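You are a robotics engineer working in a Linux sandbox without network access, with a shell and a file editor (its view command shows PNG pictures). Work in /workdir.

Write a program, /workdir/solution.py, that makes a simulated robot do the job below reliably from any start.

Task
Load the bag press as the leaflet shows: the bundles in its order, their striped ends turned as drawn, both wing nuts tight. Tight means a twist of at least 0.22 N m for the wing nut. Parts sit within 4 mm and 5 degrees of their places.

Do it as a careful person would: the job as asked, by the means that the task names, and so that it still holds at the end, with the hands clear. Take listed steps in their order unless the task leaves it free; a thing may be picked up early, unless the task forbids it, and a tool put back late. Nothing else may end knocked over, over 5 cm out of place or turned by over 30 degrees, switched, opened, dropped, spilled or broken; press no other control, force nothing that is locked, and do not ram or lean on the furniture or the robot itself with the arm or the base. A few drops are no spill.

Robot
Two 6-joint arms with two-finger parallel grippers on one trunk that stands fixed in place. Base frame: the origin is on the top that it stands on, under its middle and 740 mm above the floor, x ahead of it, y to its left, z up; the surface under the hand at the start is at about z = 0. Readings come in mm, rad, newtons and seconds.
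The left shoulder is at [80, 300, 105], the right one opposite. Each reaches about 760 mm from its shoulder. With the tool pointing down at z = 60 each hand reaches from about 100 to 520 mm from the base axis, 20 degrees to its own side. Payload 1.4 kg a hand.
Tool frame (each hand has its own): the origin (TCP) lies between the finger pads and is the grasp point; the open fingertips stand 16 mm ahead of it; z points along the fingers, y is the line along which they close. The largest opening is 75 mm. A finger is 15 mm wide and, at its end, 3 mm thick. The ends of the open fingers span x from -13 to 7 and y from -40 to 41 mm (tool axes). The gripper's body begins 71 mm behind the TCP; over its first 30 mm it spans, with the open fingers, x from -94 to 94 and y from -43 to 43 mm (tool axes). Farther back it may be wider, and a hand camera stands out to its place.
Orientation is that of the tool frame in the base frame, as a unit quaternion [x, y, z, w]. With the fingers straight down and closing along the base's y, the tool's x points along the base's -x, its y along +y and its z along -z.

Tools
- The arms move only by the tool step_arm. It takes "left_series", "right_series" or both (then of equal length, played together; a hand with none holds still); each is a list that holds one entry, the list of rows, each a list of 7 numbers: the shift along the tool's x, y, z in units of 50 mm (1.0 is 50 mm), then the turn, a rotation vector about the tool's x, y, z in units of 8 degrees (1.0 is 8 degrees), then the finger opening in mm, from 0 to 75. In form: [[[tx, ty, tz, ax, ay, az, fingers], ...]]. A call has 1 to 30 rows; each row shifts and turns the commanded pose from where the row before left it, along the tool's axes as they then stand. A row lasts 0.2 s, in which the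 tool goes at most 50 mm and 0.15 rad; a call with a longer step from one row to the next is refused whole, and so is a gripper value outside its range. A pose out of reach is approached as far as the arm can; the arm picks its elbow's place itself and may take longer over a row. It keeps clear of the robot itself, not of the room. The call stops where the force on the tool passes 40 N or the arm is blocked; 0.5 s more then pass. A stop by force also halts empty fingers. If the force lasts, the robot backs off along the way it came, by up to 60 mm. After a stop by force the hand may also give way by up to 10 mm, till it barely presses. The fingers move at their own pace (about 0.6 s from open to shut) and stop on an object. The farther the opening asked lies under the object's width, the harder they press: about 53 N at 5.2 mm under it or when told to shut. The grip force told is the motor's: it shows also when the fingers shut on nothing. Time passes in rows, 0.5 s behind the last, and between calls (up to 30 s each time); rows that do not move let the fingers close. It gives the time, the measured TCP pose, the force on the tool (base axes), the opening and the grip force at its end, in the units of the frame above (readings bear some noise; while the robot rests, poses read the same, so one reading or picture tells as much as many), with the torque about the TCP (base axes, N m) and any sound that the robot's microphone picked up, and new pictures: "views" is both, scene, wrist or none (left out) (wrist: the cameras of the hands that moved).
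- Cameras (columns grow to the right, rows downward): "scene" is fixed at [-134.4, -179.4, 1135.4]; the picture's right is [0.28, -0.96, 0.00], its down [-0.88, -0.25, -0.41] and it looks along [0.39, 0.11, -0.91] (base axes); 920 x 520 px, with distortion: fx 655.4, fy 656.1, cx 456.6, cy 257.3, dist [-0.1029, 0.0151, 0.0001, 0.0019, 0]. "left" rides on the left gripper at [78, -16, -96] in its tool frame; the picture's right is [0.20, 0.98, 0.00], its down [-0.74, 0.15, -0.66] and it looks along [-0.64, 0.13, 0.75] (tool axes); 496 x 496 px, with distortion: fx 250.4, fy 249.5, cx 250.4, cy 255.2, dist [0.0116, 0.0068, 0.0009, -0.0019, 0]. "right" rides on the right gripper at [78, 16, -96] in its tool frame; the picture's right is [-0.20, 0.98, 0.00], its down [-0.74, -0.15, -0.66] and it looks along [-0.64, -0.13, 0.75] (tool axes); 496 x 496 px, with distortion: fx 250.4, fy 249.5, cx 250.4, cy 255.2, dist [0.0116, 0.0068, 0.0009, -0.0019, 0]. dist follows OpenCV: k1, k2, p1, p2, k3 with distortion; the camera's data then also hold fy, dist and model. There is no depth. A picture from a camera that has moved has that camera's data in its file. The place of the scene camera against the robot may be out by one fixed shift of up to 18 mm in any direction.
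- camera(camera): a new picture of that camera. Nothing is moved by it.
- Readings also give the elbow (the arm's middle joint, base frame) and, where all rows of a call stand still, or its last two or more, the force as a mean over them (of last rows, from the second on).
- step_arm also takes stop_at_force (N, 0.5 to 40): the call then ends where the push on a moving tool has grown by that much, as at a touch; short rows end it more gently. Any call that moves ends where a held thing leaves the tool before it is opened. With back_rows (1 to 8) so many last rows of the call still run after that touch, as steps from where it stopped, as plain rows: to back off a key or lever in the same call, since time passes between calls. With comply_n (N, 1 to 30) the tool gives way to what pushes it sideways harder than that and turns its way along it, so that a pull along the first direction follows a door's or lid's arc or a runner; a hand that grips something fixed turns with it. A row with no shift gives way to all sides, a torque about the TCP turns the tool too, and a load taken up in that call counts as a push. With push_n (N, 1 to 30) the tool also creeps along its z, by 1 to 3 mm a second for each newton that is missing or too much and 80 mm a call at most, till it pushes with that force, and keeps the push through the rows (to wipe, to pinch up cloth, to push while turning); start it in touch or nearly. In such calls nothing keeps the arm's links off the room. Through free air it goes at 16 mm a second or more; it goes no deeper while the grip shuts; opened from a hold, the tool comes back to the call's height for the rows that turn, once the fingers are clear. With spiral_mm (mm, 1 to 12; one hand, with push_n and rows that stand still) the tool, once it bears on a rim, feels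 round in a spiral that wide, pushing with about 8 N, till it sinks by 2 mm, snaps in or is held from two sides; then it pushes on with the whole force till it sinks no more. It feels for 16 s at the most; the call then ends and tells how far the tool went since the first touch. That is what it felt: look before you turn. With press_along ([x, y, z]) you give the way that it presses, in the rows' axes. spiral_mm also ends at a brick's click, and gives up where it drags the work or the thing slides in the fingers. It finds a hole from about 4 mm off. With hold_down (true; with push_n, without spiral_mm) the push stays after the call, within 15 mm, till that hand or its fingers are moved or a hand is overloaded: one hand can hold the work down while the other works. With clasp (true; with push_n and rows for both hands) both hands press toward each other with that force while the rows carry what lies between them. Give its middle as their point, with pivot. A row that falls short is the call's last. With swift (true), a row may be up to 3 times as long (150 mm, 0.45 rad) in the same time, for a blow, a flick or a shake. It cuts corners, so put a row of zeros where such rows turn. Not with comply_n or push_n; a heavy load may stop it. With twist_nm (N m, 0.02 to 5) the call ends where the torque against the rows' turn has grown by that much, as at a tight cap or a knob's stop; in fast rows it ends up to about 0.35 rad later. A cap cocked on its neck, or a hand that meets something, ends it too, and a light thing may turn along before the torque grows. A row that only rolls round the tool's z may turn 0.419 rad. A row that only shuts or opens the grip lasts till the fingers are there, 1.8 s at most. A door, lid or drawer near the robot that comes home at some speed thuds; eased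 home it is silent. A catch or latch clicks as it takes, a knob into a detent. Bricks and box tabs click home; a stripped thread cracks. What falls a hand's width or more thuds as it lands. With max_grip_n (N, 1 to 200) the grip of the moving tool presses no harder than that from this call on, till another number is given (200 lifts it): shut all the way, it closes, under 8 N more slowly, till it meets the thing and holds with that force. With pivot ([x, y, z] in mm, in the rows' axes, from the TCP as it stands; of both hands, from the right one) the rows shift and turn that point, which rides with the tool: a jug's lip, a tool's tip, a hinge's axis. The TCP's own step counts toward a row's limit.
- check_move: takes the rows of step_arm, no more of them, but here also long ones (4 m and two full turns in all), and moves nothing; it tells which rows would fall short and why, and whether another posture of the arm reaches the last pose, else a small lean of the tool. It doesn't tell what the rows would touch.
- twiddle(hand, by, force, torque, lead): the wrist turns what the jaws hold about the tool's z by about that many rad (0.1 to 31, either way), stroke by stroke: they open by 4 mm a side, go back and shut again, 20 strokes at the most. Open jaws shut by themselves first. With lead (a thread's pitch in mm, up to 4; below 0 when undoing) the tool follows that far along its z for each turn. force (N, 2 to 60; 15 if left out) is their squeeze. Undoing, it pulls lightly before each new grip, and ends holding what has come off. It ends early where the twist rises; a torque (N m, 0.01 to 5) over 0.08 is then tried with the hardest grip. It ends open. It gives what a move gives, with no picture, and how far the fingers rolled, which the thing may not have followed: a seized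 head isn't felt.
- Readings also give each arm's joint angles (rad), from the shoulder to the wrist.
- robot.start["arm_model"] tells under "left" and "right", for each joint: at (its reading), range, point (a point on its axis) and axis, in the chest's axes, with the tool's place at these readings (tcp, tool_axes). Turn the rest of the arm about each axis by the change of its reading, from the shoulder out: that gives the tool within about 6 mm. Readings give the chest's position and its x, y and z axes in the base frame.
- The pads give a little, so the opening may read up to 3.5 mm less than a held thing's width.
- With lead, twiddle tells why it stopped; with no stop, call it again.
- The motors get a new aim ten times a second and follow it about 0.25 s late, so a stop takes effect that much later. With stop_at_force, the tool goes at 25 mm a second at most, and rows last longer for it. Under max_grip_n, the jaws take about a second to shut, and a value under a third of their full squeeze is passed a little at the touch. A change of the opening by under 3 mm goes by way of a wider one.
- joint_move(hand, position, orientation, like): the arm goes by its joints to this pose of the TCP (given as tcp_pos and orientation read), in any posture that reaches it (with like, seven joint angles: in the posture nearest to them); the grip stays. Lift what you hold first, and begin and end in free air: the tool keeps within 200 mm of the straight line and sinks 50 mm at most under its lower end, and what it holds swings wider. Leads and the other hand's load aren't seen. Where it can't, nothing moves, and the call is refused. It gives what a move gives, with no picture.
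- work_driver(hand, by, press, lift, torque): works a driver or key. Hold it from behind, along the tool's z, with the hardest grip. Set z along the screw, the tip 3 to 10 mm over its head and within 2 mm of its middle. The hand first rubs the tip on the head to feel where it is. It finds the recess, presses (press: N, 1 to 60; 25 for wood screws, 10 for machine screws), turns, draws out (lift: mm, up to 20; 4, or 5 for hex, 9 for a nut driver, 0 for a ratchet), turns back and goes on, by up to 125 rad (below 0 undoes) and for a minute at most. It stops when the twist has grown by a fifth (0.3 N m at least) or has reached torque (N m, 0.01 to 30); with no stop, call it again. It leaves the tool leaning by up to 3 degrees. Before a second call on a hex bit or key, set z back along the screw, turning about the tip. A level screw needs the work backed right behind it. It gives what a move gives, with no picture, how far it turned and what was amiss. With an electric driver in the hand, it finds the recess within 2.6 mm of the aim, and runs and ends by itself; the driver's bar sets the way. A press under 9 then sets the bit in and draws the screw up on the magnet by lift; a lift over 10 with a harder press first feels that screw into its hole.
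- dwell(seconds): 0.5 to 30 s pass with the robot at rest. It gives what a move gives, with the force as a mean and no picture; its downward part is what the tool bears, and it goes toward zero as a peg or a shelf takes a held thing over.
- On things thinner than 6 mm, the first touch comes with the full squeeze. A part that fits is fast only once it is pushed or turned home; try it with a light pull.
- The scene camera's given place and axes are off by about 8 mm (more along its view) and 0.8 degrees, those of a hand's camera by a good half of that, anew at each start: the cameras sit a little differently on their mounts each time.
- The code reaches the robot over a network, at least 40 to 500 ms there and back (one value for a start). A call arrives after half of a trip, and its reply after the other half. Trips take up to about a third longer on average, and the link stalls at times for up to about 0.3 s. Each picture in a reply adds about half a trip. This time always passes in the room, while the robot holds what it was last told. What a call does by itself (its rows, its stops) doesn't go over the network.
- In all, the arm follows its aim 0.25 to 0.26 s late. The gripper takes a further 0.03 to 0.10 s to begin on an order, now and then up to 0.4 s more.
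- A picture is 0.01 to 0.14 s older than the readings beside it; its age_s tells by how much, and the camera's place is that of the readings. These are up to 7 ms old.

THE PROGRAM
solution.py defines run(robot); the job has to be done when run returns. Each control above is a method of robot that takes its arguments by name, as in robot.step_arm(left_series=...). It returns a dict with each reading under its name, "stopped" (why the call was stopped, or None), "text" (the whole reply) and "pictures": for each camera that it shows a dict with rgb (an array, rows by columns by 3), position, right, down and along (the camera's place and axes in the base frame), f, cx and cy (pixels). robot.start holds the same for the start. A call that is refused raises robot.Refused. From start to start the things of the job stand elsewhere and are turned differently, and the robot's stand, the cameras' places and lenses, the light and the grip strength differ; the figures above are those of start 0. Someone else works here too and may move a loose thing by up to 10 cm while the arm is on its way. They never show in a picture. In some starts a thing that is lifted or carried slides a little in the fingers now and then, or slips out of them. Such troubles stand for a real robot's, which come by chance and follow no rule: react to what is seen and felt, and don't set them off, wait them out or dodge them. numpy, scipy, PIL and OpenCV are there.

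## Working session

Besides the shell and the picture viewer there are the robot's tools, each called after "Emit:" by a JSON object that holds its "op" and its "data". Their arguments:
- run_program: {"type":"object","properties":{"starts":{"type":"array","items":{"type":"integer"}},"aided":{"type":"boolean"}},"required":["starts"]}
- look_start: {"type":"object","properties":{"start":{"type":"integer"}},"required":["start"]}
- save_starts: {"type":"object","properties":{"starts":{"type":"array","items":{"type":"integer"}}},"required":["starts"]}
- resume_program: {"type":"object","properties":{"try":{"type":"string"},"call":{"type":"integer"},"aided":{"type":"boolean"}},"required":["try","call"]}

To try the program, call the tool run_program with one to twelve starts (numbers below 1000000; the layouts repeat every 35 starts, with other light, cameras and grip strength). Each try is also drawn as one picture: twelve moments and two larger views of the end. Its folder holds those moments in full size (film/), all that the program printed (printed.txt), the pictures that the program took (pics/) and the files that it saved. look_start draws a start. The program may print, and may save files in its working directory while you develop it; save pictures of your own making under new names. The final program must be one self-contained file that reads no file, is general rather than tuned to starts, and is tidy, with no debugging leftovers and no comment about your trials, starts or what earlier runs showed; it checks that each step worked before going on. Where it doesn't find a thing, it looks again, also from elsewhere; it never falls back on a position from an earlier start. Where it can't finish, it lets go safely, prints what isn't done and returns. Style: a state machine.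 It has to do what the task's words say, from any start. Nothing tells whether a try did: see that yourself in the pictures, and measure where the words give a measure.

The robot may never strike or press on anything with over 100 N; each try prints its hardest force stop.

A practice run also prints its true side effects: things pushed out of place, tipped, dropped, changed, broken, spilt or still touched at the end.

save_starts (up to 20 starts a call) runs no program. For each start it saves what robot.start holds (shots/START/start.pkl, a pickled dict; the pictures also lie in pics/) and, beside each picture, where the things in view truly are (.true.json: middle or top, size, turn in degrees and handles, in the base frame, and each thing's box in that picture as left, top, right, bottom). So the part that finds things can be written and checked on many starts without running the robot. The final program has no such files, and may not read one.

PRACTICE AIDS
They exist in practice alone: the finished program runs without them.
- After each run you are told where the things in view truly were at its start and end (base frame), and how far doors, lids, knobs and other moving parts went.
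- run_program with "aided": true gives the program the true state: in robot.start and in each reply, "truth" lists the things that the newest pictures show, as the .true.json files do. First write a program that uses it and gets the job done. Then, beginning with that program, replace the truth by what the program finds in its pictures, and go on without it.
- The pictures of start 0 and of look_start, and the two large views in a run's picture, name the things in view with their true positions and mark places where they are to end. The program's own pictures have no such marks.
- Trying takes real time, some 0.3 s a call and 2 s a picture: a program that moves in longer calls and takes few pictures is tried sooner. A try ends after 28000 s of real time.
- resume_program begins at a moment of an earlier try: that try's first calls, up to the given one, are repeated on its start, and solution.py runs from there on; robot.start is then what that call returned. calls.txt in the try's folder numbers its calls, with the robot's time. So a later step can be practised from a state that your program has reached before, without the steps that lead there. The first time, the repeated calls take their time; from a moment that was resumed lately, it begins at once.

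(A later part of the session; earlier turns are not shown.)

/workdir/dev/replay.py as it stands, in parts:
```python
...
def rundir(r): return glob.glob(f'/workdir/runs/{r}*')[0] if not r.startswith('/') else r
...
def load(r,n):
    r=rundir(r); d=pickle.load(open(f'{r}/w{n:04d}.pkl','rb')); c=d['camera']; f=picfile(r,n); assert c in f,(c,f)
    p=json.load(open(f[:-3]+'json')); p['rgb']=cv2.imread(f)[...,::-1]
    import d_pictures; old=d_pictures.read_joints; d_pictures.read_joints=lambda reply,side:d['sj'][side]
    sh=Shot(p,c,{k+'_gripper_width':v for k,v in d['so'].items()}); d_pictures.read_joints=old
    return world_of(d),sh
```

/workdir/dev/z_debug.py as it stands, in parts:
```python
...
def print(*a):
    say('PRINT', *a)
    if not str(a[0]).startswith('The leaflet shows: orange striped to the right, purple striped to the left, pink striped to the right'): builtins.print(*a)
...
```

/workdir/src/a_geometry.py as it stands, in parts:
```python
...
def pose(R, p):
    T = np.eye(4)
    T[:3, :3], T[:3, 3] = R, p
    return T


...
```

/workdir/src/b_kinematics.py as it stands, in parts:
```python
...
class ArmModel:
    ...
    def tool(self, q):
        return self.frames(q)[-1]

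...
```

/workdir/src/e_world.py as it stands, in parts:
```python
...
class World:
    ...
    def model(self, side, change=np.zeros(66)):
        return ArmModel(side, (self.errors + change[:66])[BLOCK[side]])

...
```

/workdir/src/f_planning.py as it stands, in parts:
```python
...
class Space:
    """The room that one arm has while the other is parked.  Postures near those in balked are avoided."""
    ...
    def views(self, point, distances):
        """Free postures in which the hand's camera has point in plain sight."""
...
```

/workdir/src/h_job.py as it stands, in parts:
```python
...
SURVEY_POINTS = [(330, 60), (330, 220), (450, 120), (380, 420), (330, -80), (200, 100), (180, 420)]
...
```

```bash
cd /workdir && cat src/f_planning.py src/g_arms.py; cat dev/z_debug.py
```

```text
from e_world import *
# ------------------------------------------------------------------------------------------
# Planning: which hand takes a part how, and along which way.
# ------------------------------------------------------------------------------------------

ROOMY, LOOSE_JOINT, USABLE = 14., 0.14, 0.2
HOVER, ENTRY, SPARE, OPEN = 55., ROD_TOP + 7, 12., 75.
TIP_HEIGHT = {'bundle': 5., 'board': 2., 'beam': 4., 'sleeve': 12., 'washer': 1.8, 'nut': 2.5}
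HUB_TIPS, WING_TIPS, AROUND_WINGS = 4., 7., 68.
ANY_TURN, HALF_TURN = np.arange(-180, 180, 10) * DEG, np.array([0, np.pi])
SAME_TURNS = {'bundle': np.zeros(1), 'board': HALF_TURN, 'beam': HALF_TURN,
              'sleeve': ANY_TURN, 'washer': ANY_TURN, 'nut': HALF_TURN}
PARKED = {'left': np.array([1.1, -0.3, 1.5, 1.35, 0., 0.]), 'right': np.array([-1.1, -0.3, 1.5, 1.35, 0., 0.])}


def other(side):
    return SIDES[side == 'left']


def grasp(tip_height, tilt, offset=0.):
    """The tool in a part's frame, facing along x, with the fingertips tip_height over the part's underside."""
    height = tip_height + 16 * np.cos(tilt) + np.maximum(7 * np.sin(tilt), -6 * np.sin(tilt))
    return aim(np.stack([offset - 13 * np.sin(tilt) + np.cos(tilt), 0 * tilt, height], -1), 0., tilt)


def grasps(kind):
    """The ways to hold a part, and what speaks against each."""
    if LENGTH[kind] < 100:
        turn, tilt = grid([0, -12, 12, -22, 22, 90, 82, 98] if kind == 'nut' else [0], np.arange(-20, 48, 4)).T * DEG
        crosswise = turn > 1
        return (spin(2, turn) @ grasp(TIP_HEIGHT[kind] + 4 * crosswise, tilt),
                0.6 * abs(tilt - 12 * DEG) + abs(wrap(turn, np.pi / 2)) + 0.5 * crosswise)
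    turn, tilt, offset = grid(HALF_TURN[:2 if kind == 'bundle' else 1], np.arange(-24, 44, 4) * DEG, np.arange(-45, 62, 5)).T
    return spin(2, turn) @ grasp(TIP_HEIGHT[kind], tilt, offset), 0.3 * abs(tilt) + abs(offset) / 200


def span(kind, hold):
    """How wide the part is between the fingers."""
    return np.where((kind == 'nut') & (abs(hold[..., 0, 1]) > 0.7), LENGTH[kind], WIDTH[kind])


class Space:
    """The room that one arm has while the other is parked.  Postures near those in balked are avoided."""

    def __init__(self, world, side, without=None, balked=()):
        self.side, self.model, self.balked = side, world.model(side), [q for owner, q in balked if owner == side]
        parked = body_of(other(side), world.model(other(side)).frames(PARKED[other(side)]), OPEN)
        self.obstacles = [(None, *item) for item in TRUNK + parked]
        self.obstacles += [(thing, *item) for thing in world.things if thing is not without and not thing.hand for item in thing.bulk()]
        self.middles = np.array([apply(T, solid.middle) for _, T, solid in self.obstacles])
        self.radii = np.array([solid.radius for _, _, solid in self.obstacles])

    def clearance(self, q, opening, load=None, support=None):
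        """The least gap at each posture.  load is a part in the hand.
        support is what the fingertips may come close to, 'table' or 'stack'; without it the arm keeps well over the table."""
        frames = self.model.frames(q)
        body = body_of(self.side, frames, opening)
        tips = [solid for _, solid in FINGER_BULK[:2]] if support else []
        if load:
            body += [(frames[-1] @ inv(load.hold), solid) for solid in BULK[load.kind]]
        gaps = np.full(len(q), 2 * ROOMY)
        for i, (T, solid) in enumerate(body):
            excuse = ROOMY if solid in tips else 0.
            gaps = np.minimum(gaps, apply(T, solid.corners)[..., 2].min(1) + excuse - (0 if support or i == 0 else PRESS_TOP))
            apart = norm(apply(T, solid.middle[None]) - self.middles).min(0) - self.radii - solid.radius
            for k in np.flatnonzero(apart < 2 * ROOMY):
                thing, U, obstacle = self.obstacles[k]
                if thing:
                    beneath = thing.fitted and support == 'stack'
                    gaps = np.minimum(gaps, separation(T, solid, U, obstacle, 2 * ROOMY) + (excuse if beneath else 0.))
                elif i > 0 or norm(U[:3, 3] - FOOT[self.side][:3, 3]) > 1:
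                    gaps = np.minimum(gaps, separation(T, solid, U, obstacle, 2 * ROOMY + 2) - 2)
            if i > 2:
                gaps = np.minimum(gaps, separation(T, solid, frames[0], LINK_BULK[0], 2 * ROOMY))
        return gaps

    def rate(self, tools, way, opening, support):
        """How well the arm reaches each tool pose along the shifts of way: from 0 (not at all) to 1."""
        q = self.model.joints(way[:, None] @ tools.reshape(-1, 4, 4))
        opening = np.broadcast_to(opening, tools.shape[:-2]).ravel()
        quality = np.minimum(slack(q).min(0) / LOOSE_JOINT, 1)
        for balked in self.balked:
            quality[(sweep(q - balked) < 60).any(0)] = 0
        for postures in q:
            live = quality > USABLE
            if live.any():
                quality[live] = np.minimum(quality[live], self.clearance(postures[live], opening[live], support=support) / ROOMY)
        return np.where(quality > USABLE, quality, 0).reshape(tools.shape[:-2])

    def route(self, start, goal, opening, load=None):
        """Postures that lead from start to goal without touching anything, or None."""
        ends = self.clearance(np.array([start, goal]), opening, load)
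        rng = np.random.default_rng(0)
        nodes, known = np.array([start, goal]), {}

        def free(i, j):
            if (i, j) not in known:
                q = np.linspace(nodes[i], nodes[j], int(sweep(nodes[j] - nodes[i]) / 14) + 2)
                wanted = np.min([ends[k] - 1 + sweep(q - nodes[k]) / 12 for k in (0, 1)], 0).clip(max=ROOMY)
                known[i, j] = (self.clearance(q, opening, load) >= wanted).all()
            return known[i, j]

        for spread in (0., 0.15, 0.3, 0.5):
            share = rng.uniform(-0.3, 1.3, (120 if spread else 0, 1)).clip(0, 1)
            extra = start + (goal - start) * share + spread * rng.normal([0, -0.7, -0.7, 0, 0, 0], 1, (len(share), 6))
            extra = extra[slack(extra) > 0.05]
            if len(extra):
                nodes = np.vstack([nodes, extra[self.clearance(extra, opening, load) >= 2 * ROOMY - 1]])
            cost = sweep(nodes[:, None] - nodes) + 60
            for _ in range(60):
                for edge in (edge for edge in known if not known[edge]):
                    cost[edge] = np.inf
                before, path = dijkstra(cost, indices=0, return_predecessors=True)[1], [1]
                while path[0] > 0:
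                    path.insert(0, before[path[0]])
                if path[0] < 0:
                    break
                if all(free(i, j) for i, j in zip(path, path[1:])):
                    return nodes[path[1:]]
        return None

    def views(self, point, distances):
        """Free postures in which the hand's camera has point in plain sight."""
        yaw, tilt, roll, distance = grid(ANY_TURN[::2], np.arange(-10, 61, 10) * DEG, [-0.3, 0, 0.3], distances).T
        sight = CAMERA[self.side][:3, 3] + distance[:, None] * [-0.3, 0, 0.954]
        q = self.model.joints(aim(point, yaw, tilt, roll) @ shift(*-sight.T))
        q = q[slack(q) > LOOSE_JOINT]
        q = q[self.clearance(q, OPEN) >= 2 * ROOMY - 1] if len(q) else q
        eyes, free = self.model.camera(q)[:, :3, 3], np.ones(len(q), bool)
        for _, T, solid in self.obstacles:
            if solid.distance(apply(inv(T), point)) > 1:
                free &= ~solid.hides(apply(inv(T), point), apply(inv(T), eyes))
        return q[free]


class Carry:
    """One part's journey: by which hand, held how, to which pose, and whether that is its seat.
    Near the rods' tops the part may be rolled about its length."""

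    def __init__(self, side, hold, goal, roll=0., final=True):
        self.side, self.hold, self.goal, self.roll, self.final = side, hold, goal, roll, final
        self.top = ENTRY if final else HOVER

    def at(self, heights):
        """The part's poses with its underside at these heights over its goal."""
        return way_in(self.goal, self.roll, heights) @ self.goal


def way_in(goal, roll, heights):
    """The shifts of goal that bring it to these heights."""
    heights = np.asarray(heights, float)
    rolls = roll * np.clip(1 - (ENTRY - heights) / (6 * abs(roll) / DEG + 1), 0, 1)
    return goal @ shift(z=heights - goal[2, 3]) @ spin(0, rolls) @ inv(goal)


def ways_to_seat(space, kind, seat, holds):
    """For each hold: its quality at the seat and the best carry with it."""
    goals = seat @ spin(2, ANY_TURN if kind == 'nut' else SAME_TURNS[kind])
    middle = max(ENTRY - 48, seat[2, 3])
    heights = np.unique(np.r_[np.linspace(seat[2, 3], middle, 4), np.linspace(middle, ENTRY, 5)])
    best = [(0., None)] * len(holds)
    for roll in np.array([0, 4, -4, 7, -7, 10, -10] if LENGTH[kind] > 100 else [0]) * DEG:
        quality = space.rate(goals[:, None] @ holds, way_in(seat, roll, heights), span(kind, holds) + SPARE, 'stack')
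        quality *= 1 - 3.5 * abs(roll)
        if kind == 'nut':
            quality = np.minimum(quality, 0.25 + 0.75 * np.min([np.roll(quality, k, 0) for k in range(8)], 0))
        merit = quality + 0.01 * sum(np.roll(quality, k, 0) for k in range(-3, 4)) * (quality > 0)
        for k, i in enumerate(merit.argmax(0)):
            if quality[i, k] > best[k][0]:
                best[k] = quality[i, k], Carry(space.side, holds[k], goals[i], roll * np.sign(goals[i, :3, 0] @ seat[:3, 0]))
        if quality.max() > 0.6:
            break
    return best


def ways_to_take(space, kind, places, holds):
    """The quality of each hold on a part at each of places, and the turn of the part's frame that gives it."""
    turns = spin(2, SAME_TURNS[kind][::3 if len(places) > 1 and LENGTH[kind] < 50 else 1])
    quality = space.rate((places[:, None] @ turns)[:, :, None] @ holds, shift(z=[0, HOVER]), span(kind, holds) + SPARE,
                         'stack' if places[0, 2, 3] > 10 else 'table')
    merit = quality + 0.01 * sum(np.roll(quality, k, 1) for k in range(-3, 4)) * (quality > 0)
    return quality.max(1), turns[merit.argmax(1)]


def free_spots(space, kind, is_bare):
    """Poses on the bare table where a part has room all round."""
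    yaws = np.arange(0, 360 if kind == 'bundle' else 180 if LENGTH[kind] > 50 else 1, 20) * DEG
    spots = flat(*grid(np.arange(110, 540, 35), np.arange(-560, 561, 35), yaws).T)
    cover = grid(np.linspace(-1, 1, 9) * (LENGTH[kind] / 2 + 12), np.array([-1, 0, 1]) * (WIDTH[kind] / 2 + 15), [0])
    spots = spots[is_bare(apply(spots, cover)).all(1)]
    for _, U, obstacle in space.obstacles:
        spots = spots[separation(spots, BULK[kind][0], U, obstacle, 21) > 20]
    return spots


def plan_carry(spaces, part, seat, is_bare):
    """The best carry that brings the part to its seat, or else to a spot from where it can go there; or None."""
    holds, faults = grasps(part.kind)
    takes, puts, options = [], [], []
    for side, space in spaces.items():
        (at_start,), (turns,) = ways_to_take(space, part.kind, part.pose[None], holds)
        at_seat = ways_to_seat(space, part.kind, seat, holds)
        for hold, fault, take, turn, (put, carry) in zip(holds, faults, at_start, turns, at_seat):
            if take:
                takes.append((take - 0.3 * fault, side, turn @ hold))
            if put:
                puts.append((put - 0.3 * fault, side, hold))
            if take and put:
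                options.append((min(take, put) + 0.3 * put - 0.3 * fault,
                                Carry(side, turn @ hold, carry.goal @ inv(turn), carry.roll * turn[0, 0])))
    if takes and puts and max([score for score, _ in options], default=0) < 0.5 * max(score for score, _, _ in puts):
        options += detours(spaces, part, takes, puts, is_bare)
    return max(options, key=lambda option: option[0])[1] if options else None


def detours(spaces, part, takes, puts, is_bare):
    """Carries to a spot on the table, by one of takes, from where one of puts reaches the seat."""
    def best_few(items):
        items = sorted(items, key=lambda item: -item[0])
        return [item for side in SIDES for facing in (-1, 1)
                for item in [item for item in items if item[1] == side and item[2][0, 0] * facing >= 0][:2]]

    spots = free_spots(spaces['left'], part.kind, is_bare)
    onward = np.zeros(len(spots))
    for score, side, hold in best_few(puts) if len(spots) else []:
        onward = np.maximum(onward, ways_to_take(spaces[side], part.kind, spots, hold[None])[0][:, 0] * score)
    spots, onward, options = spots[onward > 0], onward[onward > 0], []
    for score, side, hold in best_few(takes) if len(spots) else []:
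        (quality, turns) = (array[:, 0] for array in ways_to_take(spaces[side], part.kind, spots, hold[None]))
        merit = quality * onward * score - norm(spots[:, :2, 3] - part.pose[:2, 3]) / 5000
        k = np.where(quality > 0, merit, -1).argmax()
        if quality[k]:
            options.append((0.5 * merit[k], Carry(side, hold, spots[k] @ turns[k], final=False)))
    return options


def plan_strokes(spaces, nut):
    """How to turn a nut on its rod the farthest at a time: the hand, its tilt, and its least and greatest yaw."""
    yaws, tilts, best = np.arange(-180, 180, 5) * DEG, np.arange(2, 46, 3) * DEG, (0,)
    tools = flat(*nut.pose[:2, 3], yaws, NUT_HOME) @ grasp(HUB_TIPS + 0 * tilts, tilts)[:, None]
    way = shift(z=[0, nut.pose[2, 3] - NUT_HOME + WING_TIPS - HUB_TIPS])
    for side, space in spaces.items():
        free = np.minimum(*(space.rate(tools, way, opening, 'stack') for opening in (WIDTH['nut'], AROUND_WINGS))) > 0.45
        for (tilt, row), first in itertools.product(zip(tilts, free), range(len(yaws))):
            count = np.argmin(np.r_[np.roll(row, -first), False])
            if count > best[0]:
                best = count, side, tilt, yaws[first], yaws[first] + (count - 1) * 5 * DEG
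    return best[1:] if best[0] > 12 else None


from f_planning import *
# ------------------------------------------------------------------------------------------
# Moving an arm.
# ------------------------------------------------------------------------------------------

FRICTION_LAG = np.array([4, 8, 8, 10, 8, 10]) / 1000
ROW_UNITS = np.repeat([50., 8 * DEG], 3)


class Setback(Exception):
    """Something did not go as planned."""


class Arm:
    """Moves one hand to true poses.  The rows are steps from the last command, so that command is tracked here."""

    def __init__(self, job, side):
        self.job, self.side = job, side
        self.command, self.opening = self.joints, self.reading('gripper_width')

    def reading(self, name):
        return self.job.reply[f'{self.side}_{name}']

    @property
    def joints(self):
        return read_joints(self.job.reply, self.side)

    @property
    def model(self):
        return self.job.world.model(self.side)

    @property
    def tool(self):
        return self.model.tool(self.joints)

    @property
    def load(self):
        return next((part for part in self.job.world.parts if part.hand == self.side), None)

    def run(self, postures, **options):
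        """Pass through the postures, each in as few rows as may be.  Only a twist that was asked for may stop the call."""
        if not slack(np.array(postures)).min() > -0.01:
            raise Setback('a pose is out of reach')
        path = [self.command]
        for goal in postures:
            fine = links(np.linspace(path[-1], goal, 11))[-1]
            steps = inv(fine[:-1]) @ fine[1:]
            speed = np.maximum(norm(steps[:, :3, 3]) / 44, Rotation.from_matrix(steps[:, :3, :3]).magnitude() / 0.135)
            path += [*np.linspace(path[-1], goal, int(10 * speed.max()) + 2)[1:]]
        poses = links(np.array(path))[-1]
        rows = [(untwist(step) / ROW_UNITS).tolist() + [self.opening] for step in inv(poses[:-1]) @ poses[1:]]
        for first in range(0, len(rows), 30):
            reply = self.job.note(self.job.robot.step_arm(**{self.side + '_series': [rows[first:first + 30]]}, **options))
            if reply['stopped']:
                break
        self.command = path[-1]
        if reply['stopped'] or np.greater(gap(poses[-1], links(self.joints)[-1]), (25, 0.2)).any():
            self.command = self.joints
            if not (reply['stopped'] and 'twist_nm' in options):
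                raise Setback(reply['stopped'] or 'the arm fell short')
        return reply

    def relax(self):
        """In free air the command lies no farther from the joints than their friction allows."""
        self.command = np.clip(self.command, self.joints - FRICTION_LAG, self.joints + FRICTION_LAG)

    def grip(self, opening):
        if opening != self.opening:
            self.opening = float(opening)
            self.run([self.command] * 4)

    def swing(self, *route):
        """Go straight by the joints from posture to posture, pausing at each."""
        self.relax()
        self.run(np.repeat(route, 2, 0))

    def travel(self, goal):
        """Go to the posture goal, round whatever is in the way."""
        if not slack(goal) > 0:
            raise Setback('a pose is out of reach')
        route = Space(self.job.world, self.side).route(self.joints, goal, self.reading('gripper_width'), self.load)
        if route is None:
            raise Setback('there is no free way')
        self.swing(*route)

    def line(self, *poses, step=15.):
        """Go straight from pose to pose."""
        self.relax()
        poses = [self.model.tool(self.command), *poses]
        self.run(self.model.joints(np.vstack([between(A, B, step) for A, B in zip(poses, poses[1:])])))

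    def rise(self, height):
        """Go straight up by height, or as far as the arm can."""
        self.relax()
        postures = self.model.joints(shift(z=np.arange(0, max(height, 0) + 5, 10)) @ self.model.tool(self.command))
        self.run(postures[:max(np.argmin(np.r_[slack(postures) > 0, False]), 1)])

    def creep(self, poses, within=0.5):
        """Come to the first pose and go on through the others, making up at each for the joints' lag."""
        self.relax()
        goals = self.model.joints(poses)
        for _ in range(6):
            if gap(self.tool, poses[0])[0] < within:
                break
            self.nudge(goals[0] - self.joints)
        for before, goal in zip(goals, goals[1:]):
            self.nudge(goal - before + 0.6 * (before - self.joints))

    def nudge(self, change):
        rows = int(np.nan_to_num(sweep(change)) / 6) + 1
        self.run(np.linspace(self.command, self.command + change, rows + 1)[[*range(1, rows + 1), rows]])

    def shove(self, motions, **options):
        """Apply each of motions, given in the base frame, to the command as it stands, whatever the hand presses on."""
        return self.run(self.model.joints(motions @ self.model.tool(self.command)), **options)




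# ---- development harness ----
import time, pickle, traceback, builtins
np.set_printoptions(precision=1, suppress=True, linewidth=200)
OUT = open('out.txt', 'w'); TRUTH = {}; LAST = [0]; RESUME = None; COUNT = [0]; SHOWN = []
KIND = {'press board': 'board', 'top beam': 'beam', 'spacer sleeve': 'sleeve', 'thick washer': 'washer', 'wing nut': 'nut', 'blotting paper ream': 'ream'}
def say(*a): builtins.print(*a, file=OUT, flush=True)
def print(*a):
    say('PRINT', *a)
    if not str(a[0]).startswith('The leaflet shows: orange striped to the right, purple striped to the left, pink striped to the right'): builtins.print(*a)
def overlay(w, shot):
    im = (255 * (np.clip(shot.rgb[..., ::-1], 0, 255) / 255) ** .8).astype(np.uint8).copy()
    th = [t for t in w.things if t.pose is not None]
    if th:
        z = np.zeros(len(w.cov)); o, p, a, t = w.outlines(shot, th, z)
        if len(o):
            for u in shot.project(apply(w.in_view(shot, th, z)[o], p[:, None])[:, 0]): cv2.circle(im, tuple((u * 8).round().astype(int).tolist()), 5, (0, 0, 255), -1, cv2.LINE_AA, 3)
    return im
_note, _see, _find, _shoot, _run = Job.note, World.see, World.find, Job.shoot, Arm.run
def note(s, r):
    return _note(s, r)
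class Counted:
    def __init__(s, robot): s.robot, s.start, s.Refused = robot, robot.start, robot.Refused; COUNT[0] = 1
    def __getattr__(s, name):
        def f(**kw):
            COUNT[0] += 1; r = getattr(s.robot, name)(**kw)
            if name != 'camera': LAST[0] = COUNT[0] - 1
            if r.get('truth') and r.get('pictures'): TRUTH[name == 'camera' and kw['camera']] = TRUTH['now'] = r['truth']
            return r
        return f
def shoot(s, camera):
    x = _shoot(s, camera); x.n = COUNT[0] - 1; dump(s.world, x); return x
def dump(w, shot): pickle.dump(dict(world_state(w), camera=shot.camera, sj=shot.joints, so=shot.opening), open(f'w{shot.n:04d}.pkl', 'wb'))
def see(w, shot, things=None):
    if things is None: dump(w, shot)
    before = {t: (t.hold if t.hand else t.pose) for t in w.things}; g = _see(w, shot, things)
    if things is None:
        o = []
        for t, a in g.items():
            if a.length > 20 and (not a.confirmed or t is JOB[0].part) and t.edge_noise < 1:
                o.append(f'{str(t)[:3]}{"!" if a.refuted else "" if a.confirmed else "?"}({a.length:.0f},{a.found:.2f},{a.bare:.2f})')
        t = JOB[0].part; d = ''
        if t and before.get(t) is not None and t.pose is not None:
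            d = untwist(before[t] @ inv(t.hold) if t.hand else inv(before[t]) @ t.pose) * [1, 1, 1, 57, 57, 57]
            d = f'{d} sd {np.sqrt(np.diag(w.cov)[w.block[t]].clip(0)) * [1, 1, 1, 57, 57, 57]}'
        say('   see', shot.n, shot.camera, sum(a.confirmed for a in g.values()), *o, d)
        cv2.imwrite(f'v{shot.n:04d}.jpg', overlay(w, shot))
    return g
def find(w, shots, t):
    ok = _find(w, shots, t)
    if not ok or JOB[0].steps: say('   find', t, len(shots), t.pose[:2, 3] if ok else None)
    return ok
def arun(a, postures, **kw):
    try: return _run(a, postures, **kw)
    finally:
        r = a.job.reply; t = a.load
        say('     .', COUNT[0] - 1, a.side[0], len(postures), 'at', (t.pose if t else a.tool)[:3, 3], 'lag', a.tool[:3, 3] - a.model.tool(np.array(postures[-1]))[:3, 3], 'F', np.array(a.reading('force')), 'Mz', a.reading('ft_torque')[2], 'w', a.reading('gripper_width'), r['stopped'] or '')
Job.note, World.see, World.find, Job.shoot, Arm.run = note, see, find, shoot, arun
def rel(job, t):
    """the part in the press frame: estimated, and true if aided"""
    e = untwist(inv(job.world.press.pose) @ t.pose) * [1, 1, 1, 57, 57, 57]
    c = [x for x in TRUTH.get('now', []) if KIND.get(x['name'], x['name']) == str(t)]
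    c = min(c, key=lambda x: norm(np.array(x['centre']) - t.pose[:3, 3])) if c else None
    return f'{t} {t.pose[:3, 3]} rel {e}' + (f' true {c["centre"]} {c["yaw"]} {c["tilt"]} {c["foot_top_z"][0]}' if c else '')
def traced(name, f):
    def g(s):
        t = s.part
        say(name.upper(), COUNT[0] - 1, 't', s.reply['t'], 'cpu %.0f' % time.process_time(), rel(s, t) if t and t.pose is not None else '')
        if name == 'approach': c = s.carry; say('   carry', c.side, c.final, untwist(inv(DOWN) @ c.hold) * [1, 1, 1, 57, 57, 57], c.goal[:3, 3], 'roll %.0f' % (c.roll / DEG))
        if name == 'next_step': snapshot(s, name)
        return f(s)
    g.__name__ = name; return g
def world_state(w):
    return dict(errors=w.errors.copy(), cov=w.cov.copy(), joints=dict(w.joints), things=[(t.pose, t.hand, t.hold, t.fitted) for t in w.things])
def snapshot(s, name):
    pickle.dump(dict(world_state(s.world), state=name, steps=[(x.name, x.seat) for x in s.steps], tight=[s.world.things.index(t) for t in s.to_tighten], side=s.arm.side,
                     arms={k: (a.command, a.opening) for k, a in s.arms.items()}), open(f's{LAST[0]:04d}.pkl', 'wb'))
def restore(s, d):
    w = s.world; w.errors, w.cov, w.joints = d['errors'], d['cov'], d['joints']
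    for t, x in zip(w.things, d['things']): t.pose, t.hand, t.hold, t.fitted = x
    s.steps = [Step(*x) for x in d['steps']]; s.to_tighten = [w.things[k] for k in d['tight']]; s.arm = s.arms[d['side']]
    for k, a in s.arms.items(): a.command, a.opening = d['arms'][k]
    s.shots = [s.shoot('scene')]; s.begin = s.next_step
for _n in 'begin survey calibrate read_leaflet search next_step plan approach descend take bring thread lower release start_nut reach_nut regrip stroke tighten recover give_up finish'.split():
    if hasattr(Job, _n): setattr(Job, _n, traced(_n, getattr(Job, _n)))
JOB = []
def run(robot):
    JOB.append(Job(Counted(robot)))
    try:
        if RESUME:
            import base64, zlib
            COUNT[0] = RESUME[0] + 1; restore(JOB[0], pickle.loads(zlib.decompress(base64.b64decode(RESUME[1]))))
        JOB[0].run()
    except Exception:
        say(traceback.format_exc()); builtins.print('CRASH', traceback.format_exc()[-300:])
    builtins.print('t', JOB[0].reply['t'], 'cpu %.0f' % time.process_time())
```

```bash
cd /workdir && ls runs/030_start3 | head -50; head -60 runs/030_start3/out.txt | cut -c1-220; echo; head -50 runs/030_start6/out.txt | cut -c1-220; cat dev/replay.py dev/summ.py
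```

```text
calls.txt
film
film.png
out.txt
pics
printed.txt
solution.py
v0005.jpg
v0011.jpg
v0017.jpg
v0023.jpg
v0029.jpg
v0035.jpg
v0041.jpg
v0047.jpg
v0053.jpg
w0003.pkl
w0005.pkl
w0009.pkl
w0011.pkl
w0015.pkl
w0017.pkl
w0021.pkl
w0023.pkl
w0027.pkl
w0029.pkl
w0033.pkl
w0035.pkl
w0039.pkl
w0041.pkl
w0045.pkl
w0047.pkl
w0051.pkl
w0053.pkl
BEGIN 0 t 0.0 cpu 1 
     . 1 l 4 at [169.6 518.  276.3] lag [-2.  -1.3 -1.6] F [-0.3 -1.4 -2.4] Mz 0.03 w 75.0 
     . 2 r 4 at [ 171.6 -518.8  279. ] lag [-0.   0.5  1.1] F [-1.6  0.3 -1.5] Mz 0.03 w 75.0 
SURVEY 2 t 7.7 cpu 1 
   find ream 1 None
   find sleeve 1 None
     . 4 l 2 at [245.1 104.5 247.5] lag [1.4 2.4 1.1] F [ 1.1 -1.7  2.4] Mz 0.01 w 75.0 
     . 6 l 2 at [174.1 519.4 280.9] lag [2.5 0.1 3. ] F [0.2 1.9 2.6] Mz -0.03 w 75.0 
   see 5 left 8 
PRINT Setback in survey: the left camera does not agree with the rest
RECOVER 6 t 18.4 cpu 3 
BEGIN 6 t 18.4 cpu 3 
     . 7 l 4 at [169.3 518.8 279.8] lag [-0.4  1.3  1.8] F [0.2 0.4 1. ] Mz 0.02 w 75.0 
     . 8 r 4 at [ 171.8 -518.6  278.1] lag [0.2 0.7 0.2] F [-0.6  0.7 -1.4] Mz 0.01 w 75.0 
SURVEY 8 t 21.4 cpu 3 
   find ream 1 None
   find sleeve 1 None
     . 10 l 2 at [243.7 102.5 247. ] lag [0.  0.4 0.6] F [ 1.1 -0.7  1.9] Mz 0.03 w 75.0 
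     . 12 l 2 at [170.8 518.6 275.8] lag [-0.8 -0.7 -2.1] F [ 0.4 -0.6 -1.2] Mz -0.06 w 75.0 
   see 11 left 8 
PRINT Setback in survey: the left camera does not agree with the rest
RECOVER 12 t 31.9 cpu 6 
BEGIN 12 t 31.9 cpu 6 
     . 13 l 4 at [168.5 517.1 279.6] lag [-0.1  0.2  0.5] F [-1.1 -1.2 -2.3] Mz -0.02 w 75.0 
     . 14 r 4 at [ 171.8 -519.5  277.9] lag [ 0.2 -0.2  0. ] F [-0.2  1.5 -1.5] Mz -0.03 w 75.0 
SURVEY 14 t 35.0 cpu 6 
   find ream 1 None
   find sleeve 1 None
     . 16 l 2 at [242.3 103.8 245.4] lag [-1.4  1.7 -1. ] F [-0.9  1.5 -1.1] Mz 0.0 w 75.0 
     . 18 l 2 at [171.5 520.5 279.2] lag [-0.1  1.2  1.3] F [-0.9 -1.5 -3.7] Mz 0.01 w 75.0 
   see 17 left 8 
PRINT Setback in survey: the left camera does not agree with the rest
RECOVER 18 t 45.5 cpu 8 
BEGIN 18 t 45.5 cpu 8 
     . 19 l 4 at [169.3 519.2 281.1] lag [-0.   1.2  1.3] F [-0.8  1.   1.5] Mz -0.03 w 75.0 
     . 20 r 4 at [ 172.1 -520.3  278.8] lag [ 0.5 -1.   0.9] F [ 0.6  0.9 -1.3] Mz -0.02 w 75.0 
SURVEY 20 t 48.6 cpu 8 
   find ream 1 None
   find sleeve 1 None
     . 22 l 2 at [243.6 104.5 245.4] lag [-0.1  2.4 -1. ] F [ 0.2 -0.5  2. ] Mz -0.01 w 75.0 
     . 24 l 2 at [172.9 521.1 278.5] lag [1.3 1.8 0.6] F [0.  2.3 2.2] Mz -0.05 w 75.0 
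   see 23 left 8 
PRINT Setback in survey: the left camera does not agree with the rest
RECOVER 24 t 59.1 cpu 11 
BEGIN 24 t 59.1 cpu 11 
     . 25 l 4 at [171.1 518.4 278.5] lag [ 1.4  0.3 -0.6] F [0.4 1.9 2.7] Mz -0.03 w 75.0 
     . 26 r 4 at [ 172.  -520.4  278.9] lag [ 0.4 -1.1  1. ] F [ 0.8  0.1 -1.8] Mz 0.0 w 75.0 
SURVEY 26 t 62.3 cpu 11 
   find ream 1 None
   find sleeve 1 None
     . 28 l 2 at [244.1 105.2 246.7] lag [0.4 3.1 0.3] F [-1.5  0.9 -2.7] Mz 0.05 w 75.0 
     . 30 l 2 at [171.8 522.8 279.9] lag [0.2 3.5 2. ] F [-0.2 -0.2 -2.8] Mz 0.0 w 75.0 
   see 29 left 8 
PRINT Setback in survey: the left camera does not agree with the rest
RECOVER 30 t 72.9 cpu 14 
BEGIN 30 t 72.9 cpu 14 
     . 31 l 4 at [171.1 520.1 279.6] lag [1.6 3.  1. ] F [0.4 1.5 1.6] Mz -0.01 w 75.0 
     . 32 r 4 at [ 171.6 -519.5  278. ] lag [-0.  -0.2  0.1] F [ 0.8 -1.8  2.2] Mz -0.01 w 75.0 
SURVEY 32 t 76.0 cpu 14 
   find ream 1 None

BEGIN 0 t 0.0 cpu 1 
     . 1 l 4 at [170.4 520.1 277.7] lag [-1.2  0.8 -0.2] F [0.9 1.6 2.5] Mz -0.07 w 74.9 
     . 2 r 4 at [ 172.6 -519.9  276.9] lag [ 1.  -0.6 -1. ] F [ 0.5 -1.1  0.4] Mz 0.01 w 74.9 
SURVEY 2 t 7.9 cpu 1 
   find ream 1 None
     . 4 l 4 at [170.4 519.9 277.6] lag [-1.2  0.6 -0.3] F [0.  1.5 1.9] Mz -0.04 w 74.9 
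     . 5 l 2 at [245.  102.7 244.6] lag [ 1.3  0.6 -1.8] F [ 1.7 -2.1  3.4] Mz 0.03 w 74.9 
     . 7 l 2 at [172.5 519.2 278.9] lag [ 0.9 -0.1  1. ] F [0.2 0.4 0.9] Mz 0.01 w 74.9 
   see 6 left 8 
PRINT Setback in survey: the left camera does not agree with the rest
RECOVER 7 t 20.5 cpu 3 
BEGIN 7 t 20.5 cpu 3 
     . 8 l 4 at [163.3 514.4 273.7] lag [ 1.4 -0.1  0.9] F [0.  0.6 1.9] Mz 0.0 w 74.9 
     . 9 r 4 at [ 172.5 -519.9  276.9] lag [ 0.9 -0.6 -1. ] F [ 0.1 -0.7  0.6] Mz 0.06 w 74.9 
SURVEY 9 t 23.8 cpu 3 
     . 11 l 2 at [246.  102.7 245.9] lag [ 2.3  0.6 -0.5] F [-1.2  1.8 -3.6] Mz 0.02 w 74.9 
     . 13 l 2 at [174.6 520.2 277.2] lag [ 3.   0.9 -0.7] F [-0.3  1.   1.2] Mz -0.01 w 74.9 
   see 12 left 8 
PRINT Setback in survey: the left camera does not agree with the rest
RECOVER 13 t 34.8 cpu 6 
BEGIN 13 t 34.8 cpu 6 
     . 14 l 4 at [162.  518.8 272.2] lag [ 1.5  1.4 -0.6] F [1.2 0.6 2.2] Mz 0.01 w 74.9 
     . 15 r 4 at [ 172.4 -519.6  277.1] lag [ 0.8 -0.3 -0.8] F [ 1.7 -2.1  2.1] Mz 0.04 w 74.9 
SURVEY 15 t 38.1 cpu 6 
   find ream 1 None
     . 17 l 2 at [245.  103.8 246.5] lag [1.3 1.7 0.1] F [-1.8  2.3 -5.1] Mz -0.06 w 74.9 
     . 19 l 2 at [173.8 519.7 277.1] lag [ 2.2  0.4 -0.8] F [ 0.4 -0.5 -1.2] Mz 0.0 w 74.9 
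   see 18 left 8 
PRINT Setback in survey: the left camera does not agree with the rest
RECOVER 19 t 49.0 cpu 8 
BEGIN 19 t 49.0 cpu 8 
     . 20 l 4 at [161.9 515.8 271.2] lag [ 2.1  0.5 -0.8] F [ 0.9  0.5 -0.2] Mz -0.07 w 74.9 
     . 21 r 4 at [ 172.1 -519.7  277. ] lag [ 0.5 -0.4 -0.9] F [-0.3  1.2 -3.5] Mz 0.01 w 74.9 
SURVEY 21 t 52.5 cpu 8 
     . 23 l 2 at [246.7 104.5 247.1] lag [3.  2.4 0.7] F [ 1.3 -0.8  2.7] Mz 0.04 w 74.9 
     . 25 l 2 at [174.4 520.5 277.4] lag [ 2.8  1.2 -0.5] F [1.3 2.6 3.1] Mz 0.01 w 74.9 
   see 24 left 8 
PRINT Setback in survey: the left camera does not agree with the rest
RECOVER 25 t 63.7 cpu 11 
BEGIN 25 t 63.7 cpu 11 
     . 26 l 4 at [163.4 517.2 272.5] lag [ 2.9  0.8 -0.2] F [0.7 1.3 1.7] Mz -0.01 w 74.9 
     . 27 r 4 at [ 171.5 -520.1  277.6] lag [-0.1 -0.8 -0.3] F [1.6 0.  0.4] Mz -0.02 w 74.9 
SURVEY 27 t 67.0 cpu 11 
     . 29 l 2 at [244.4 103.7 246.5] lag [0.7 1.6 0.1] F [-2.1  2.1 -2.7] Mz 0.01 w 74.9 
     . 31 l 2 at [173.7 519.6 278. ] lag [2.1 0.3 0.1] F [0.5 1.9 3.4] Mz -0.05 w 74.9 
   see 30 left 8 
PRINT Setback in survey: the left camera does not agree with the rest
RECOVER 31 t 78.1 cpu 13 
BEGIN 31 t 78.1 cpu 13 
     . 32 l 4 at [163.8 515.6 271.1] lag [ 1.8 -0.2 -0.7] F [1.2 1.2 1.9] Mz -0.01 w 74.9 
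from vt import *
from h_job import *
import glob
def rundir(r): return glob.glob(f'/workdir/runs/{r}*')[0] if not r.startswith('/') else r
def world_of(d):
    w=World(); w.errors,w.cov,w.joints=d['errors'],d['cov'],d['joints']
    for t,x in zip(w.things,d['things']): t.pose,t.hand,t.hold,t.fitted=x
    return w
def picfile(r,n):
    cams=[int(l.split()[0]) for l in open(f'{r}/calls.txt') if l.split()[-1]=='camera']
    files=sorted((f for f in glob.glob(f'{r}/pics/*.png') if '/000_' not in f),key=lambda f:int(f.split('/')[-1].split('_')[0]))
    return files[len(files)-len(cams)+cams.index(n)]
def load(r,n):
    r=rundir(r); d=pickle.load(open(f'{r}/w{n:04d}.pkl','rb')); c=d['camera']; f=picfile(r,n); assert c in f,(c,f)
    p=json.load(open(f[:-3]+'json')); p['rgb']=cv2.imread(f)[...,::-1]
    import d_pictures; old=d_pictures.read_joints; d_pictures.read_joints=lambda reply,side:d['sj'][side]
    sh=Shot(p,c,{k+'_gripper_width':v for k,v in d['so'].items()}); d_pictures.read_joints=old
    return world_of(d),sh
import sys,re,glob
for r in sys.argv[1:]:
  for d in sorted(glob.glob(f'/workdir/runs/{r}*'),key=lambda d:int(d.split('start')[1])):
    L=open(d+'/out.txt').read().split('\n'); out=[]; st=None; hops=0; strokes=0; cur=''
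    for l in L:
        m=re.match(r'([A-Z_]+) (\d+) t ([\d.]+)',l)
        if m:
            if st=='THREAD': cur+=f'h{hops}'
            st=m[1]; hops=0; t=m[3]
            if st=='STROKE': strokes+=1
            if st=='SEARCH': cur+='S'
            if st=='RECOVER': cur+=f'!{m[2]}'
            if st=='TIGHTEN': cur+='T'
            if st=='NEXT_STEP': out.append(cur+(f'n{strokes}' if strokes else '')); cur=''; strokes=0
        if l.startswith('   carry'): cur+=l.split()[1][0].upper() if 'True' in l else l.split()[1][0]
        if st=='THREAD' and re.match(r'     \. \d+ \w 5 ',l): hops+=1
    print(d.split('/')[-1][4:].replace('start',''),t,' '.join(x or '-' for x in out),cur)
```

```bash
cd /workdir && cat > tmp/t1.py <<'E'
import sys; sys.path[:0]=['/workdir/dev','/workdir/src']
from replay import *
for r,n in (('030_start3',5),('030_start6',6),('030_start1',None)):
    if n is None: n=int(sorted(glob.glob(rundir(r)+'/w*.pkl'))[1][-8:-4])
    w,sh=load(r,n)
    print(r,[ (str(t),t.pose[:2,3].round().tolist()) for t in w.things if t.pose is not None and t.kind in('press','leaflet','ream')])
    for side,sg in (('left',1),('right',-1)):
        sp=Space(w,side)
        o=[]
        for x,y in SURVEY_POINTS:
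            q=sp.views(np.array([x,sg*y,0.]),(380,430,480)); T=sp.model.tool(q)
            o.append((len(q),int(((T[:,2,3]>240)&(T[:,0,3]<400)).sum()), int(T[:,2,3].max()) if len(q) else 0))
        print(side,o)
E
OMP_NUM_THREADS=1 python tmp/t1.py; grep -c . runs/030_start1/out.txt; sed -n 1,60p runs/030_start1/out.txt | cut -c1-150
```

```text
030_start3 [('press', [334.0, 61.0]), ('leaflet', [516.0, -1.0])]
left [(25, 0, 231), (0, 0, 0), (16, 0, 231), (13, 0, 231), (57, 4, 270), (0, 0, 0), (0, 0, 0)]
right [(23, 0, 231), (0, 0, 0), (64, 2, 247), (13, 0, 231), (79, 4, 271), (0, 0, 0), (0, 0, 0)]
030_start6 [('press', [382.0, 134.0]), ('leaflet', [563.0, -19.0])]
left [(0, 0, 0), (0, 0, 0), (1, 0, 222), (13, 0, 231), (61, 4, 270), (0, 0, 0), (0, 0, 0)]
right [(23, 0, 231), (0, 0, 0), (67, 2, 247), (13, 0, 231), (69, 2, 271), (0, 0, 0), (0, 0, 0)]
030_start1 [('press', [336.0, 47.0]), ('leaflet', [526.0, 96.0])]
left [(25, 0, 231), (0, 0, 0), (32, 1, 246), (13, 0, 231), (61, 4, 270), (0, 0, 0), (0, 0, 0)]
right [(23, 0, 231), (0, 0, 0), (67, 2, 247), (13, 0, 231), (77, 4, 271), (0, 0, 0), (0, 0, 0)]
1023
BEGIN 0 t 0.0 cpu 0 
     . 1 l 4 at [169.  521.3 277.2] lag [-2.6  2.  -0.7] F [-0.3 -0.3 -0.4] Mz 0.02 w 75.0 
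     . 2 r 4 at [ 171.6 -520.4  279.2] lag [-0.  -1.1  1.3] F [0.5 0.1 1.4] Mz -0.07 w 75.0 
SURVEY 2 t 7.6 cpu 0 
   find ream 1 None
     . 4 l 2 at [305.5 261.  247.2] lag [-1.1 -0.6  0.8] F [-0.4  0.1 -2.8] Mz 0.02 w 75.0 
     . 6 l 2 at [183.6  59.8 244.6] lag [-3.  -1.8 -1.8] F [-1.3  1.8 -4.1] Mz -0.03 w 75.0 
     . 8 l 2 at [170.  519.  275.2] lag [-1.6 -0.3 -2.7] F [ 0.2 -0.3 -0.7] Mz 0.04 w 75.0 
   see 5 left 8 
   see 7 left 8 
     . 9 r 2 at [ 265.  -202.3  247.4] lag [-1.4  1.6  0.3] F [1.1 0.7 1.7] Mz 0.04 w 75.0 
     . 11 r 2 at [184.2 -62.9 247. ] lag [-1.9 -1.3 -0.1] F [ 0.3 -3.1 -3.8] Mz 0.06 w 75.0 
     . 13 r 2 at [ 173.3 -521.9  278.2] lag [ 1.7 -2.6  0.3] F [ 0.7 -0.6  0.9] Mz -0.03 w 75.0 
   see 10 right 6 
   see 12 right 11 
   find ream 5 None
CALIBRATE 13 t 28.3 cpu 5 
     . 14 r 2 at [ 365.7 -243.   113.1] lag [-2.6  1.1 -1.2] F [-2.1 -1.6 -0.4] Mz -0.06 w 75.0 
   see 15 right 5 
   find ream 1 None
     . 16 r 2 at [ 353.4 -209.6  110.7] lag [-0.2  1.3  0.1] F [ 2.7 -0.5  1.4] Mz 0.01 w 75.0 
   see 17 right 4 nut?(64,0.45,0.02) 
   find ream 1 None
     . 18 r 4 at [311.3 104.7 180.2] lag [1.5 1.3 1.1] F [-3.9 -6.  -4.3] Mz -0.04 w 75.0 
   see 19 right 7 
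     . 20 r 2 at [233.2  55.4 159.9] lag [0.2 3.4 1.4] F [1.6 5.  2.1] Mz 0.06 w 75.0 
   see 21 right 8 
     . 22 r 2 at [ 259.  -227.9  141.7] lag [-0.9 -0.2 -0.8] F [ 2.2 -0.5  1.8] Mz -0.07 w 75.0 
   see 23 right 9 pre?(776,0.49,0.00) ora?(189,0.40,0.00) pin?(162,0.32,0.00) 
     . 24 r 2 at [ 170.3 -525.6  278. ] lag [ 2.1  0.9 -1.6] F [0.8 0.5 0.2] Mz 0.03 w 75.0 
     . 25 l 2 at [262.3 284.4 115. ] lag [-1.2  0.5  1.6] F [1.5 0.6 2. ] Mz -0.04 w 75.0 
   see 26 left 4 nut?(109,0.49,0.08) 
     . 27 l 2 at [255.4 325.1 110.5] lag [ 1.7 -0.1  1. ] F [ 1.  -0.9  1.2] Mz 0.06 w 75.0 
   see 28 left 9 
     . 29 l 2 at [216.  151.3 143.9] lag [0.3 0.4 1.5] F [ 0.9 -0.6 -0.2] Mz -0.02 w 75.0 
   see 30 left 9 
     . 31 l 2 at [293.7  47.4 190.7] lag [1.7 2.2 3.8] F [-2.   3.3 -1.9] Mz 0.04 w 75.0 
   see 32 left 9 
     . 33 l 2 at [271.8 -16.4 225. ] lag [2.8 0.7 0.3] F [ 1.6 -2.6  1.5] Mz 0.01 w 75.0 
   see 34 left 11 nut?(193,0.37,0.01) 
READ_LEAFLET 34 t 87.5 cpu 7 
     . 35 l 2 at [554.6 155.9 285.8] lag [ 1.3 -0.8  3.2] F [ 5.9 -2.6  3.8] Mz -0.04 w 75.0 
     . 37 l 2 at [166.1 523.3 283.6] lag [-1.   2.9  5.4] F [0.3 2.8 3.4] Mz -0.06 w 75.0 
     . 38 r 2 at [529.5 -79.3 286.7] lag [-2.6  3.9  4. ] F [-4.3 -2.2 -4.8] Mz 0.06 w 75.0 
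     . 40 r 2 at [ 170.3 -527.2  278.3] lag [ 1.9 -1.3 -1.3] F [ 1.   0.5 -1.5] Mz -0.05 w 75.0 
     . 41 l 2 at [510.5 194.2 191.2] lag [-1.2 -1.5 -5.6] F [-3.4  1.3  0.1] Mz -0.04 w 75.0 
PRINT The leaflet shows: orange striped to the right, purple striped to the left, pink striped to the right
NEXT_STEP 42 t 108.0 cpu 7 
PLAN 42 t 108.0 cpu 7 
APPROACH 42 t 108.0 cpu 7 orange bundle [255.3 361.5  -0. ] rel [-311.   -74.5   -0.    -0.     0.    87.9] true [256.0, 361.0, 10.0] -2.0 0 0.0
   carry left True [-53.2   0.  -22.1   0.  -35.8   0. ] [331.8  51.   30. ] roll 0
     . 43 l 4 at [510.7 194.8 191. ] lag [-1.  -0.9 -5.8] F [-1.6  0.1  0.9] Mz 0.04 w 64.0 
     . 44 l 2 at [304.3 357.8  71.6] lag [-4.1 -2.5 -5.4] F [2.5 0.7 0.9] Mz 0.05 w 64.0 
   see 45 left 4 pre!(94,0.29,0.23) ora(798,0.86,0.00) [-0.   0.2  0.   0.   0.   0. ] sd [0.6 1.5 0.  0.  0.  0.2]
   see 46 scene 13 ora(70,0.82,0.00) [-0.  0.  0. -0.  0. -0.] sd [0.6 1.5 0.  0.  0.  0.2]
DESCEND 46 t 112.2 cpu 7 orange bundle [255.2 361.8  -0. ] rel [-311.3  -74.6   -0.    -0.     0.    87.9] true [256.0, 361.0, 10.0] -2.0 0 0.0
     . 47 l 3 at [307.6 358.9  43.4] lag [-0.8 -1.8  1.3] F [-1.1 -0.3  1.6] Mz 0.02 w 64.0 
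   see 48 left 4 pre!(52,0.34,0.66) ora(821,0.96,0.00) [-0.2  0.2 -0.   0.   0.   0.1] sd [0.6 1.5 0.  0.  0.  0.2]
     . 49 l 3 at [307.1 360.7  41.9] lag [-2.1 -1.1  0.7] F [-1.7 -2.4 -0.7] Mz 0.03 w 64.0 
     . 50 l 5 at [309.4 361.6  33.2] lag [-0.4 -0.4  2. ] F [2.2 0.  0.1] Mz 0.02 w 64.0 
```

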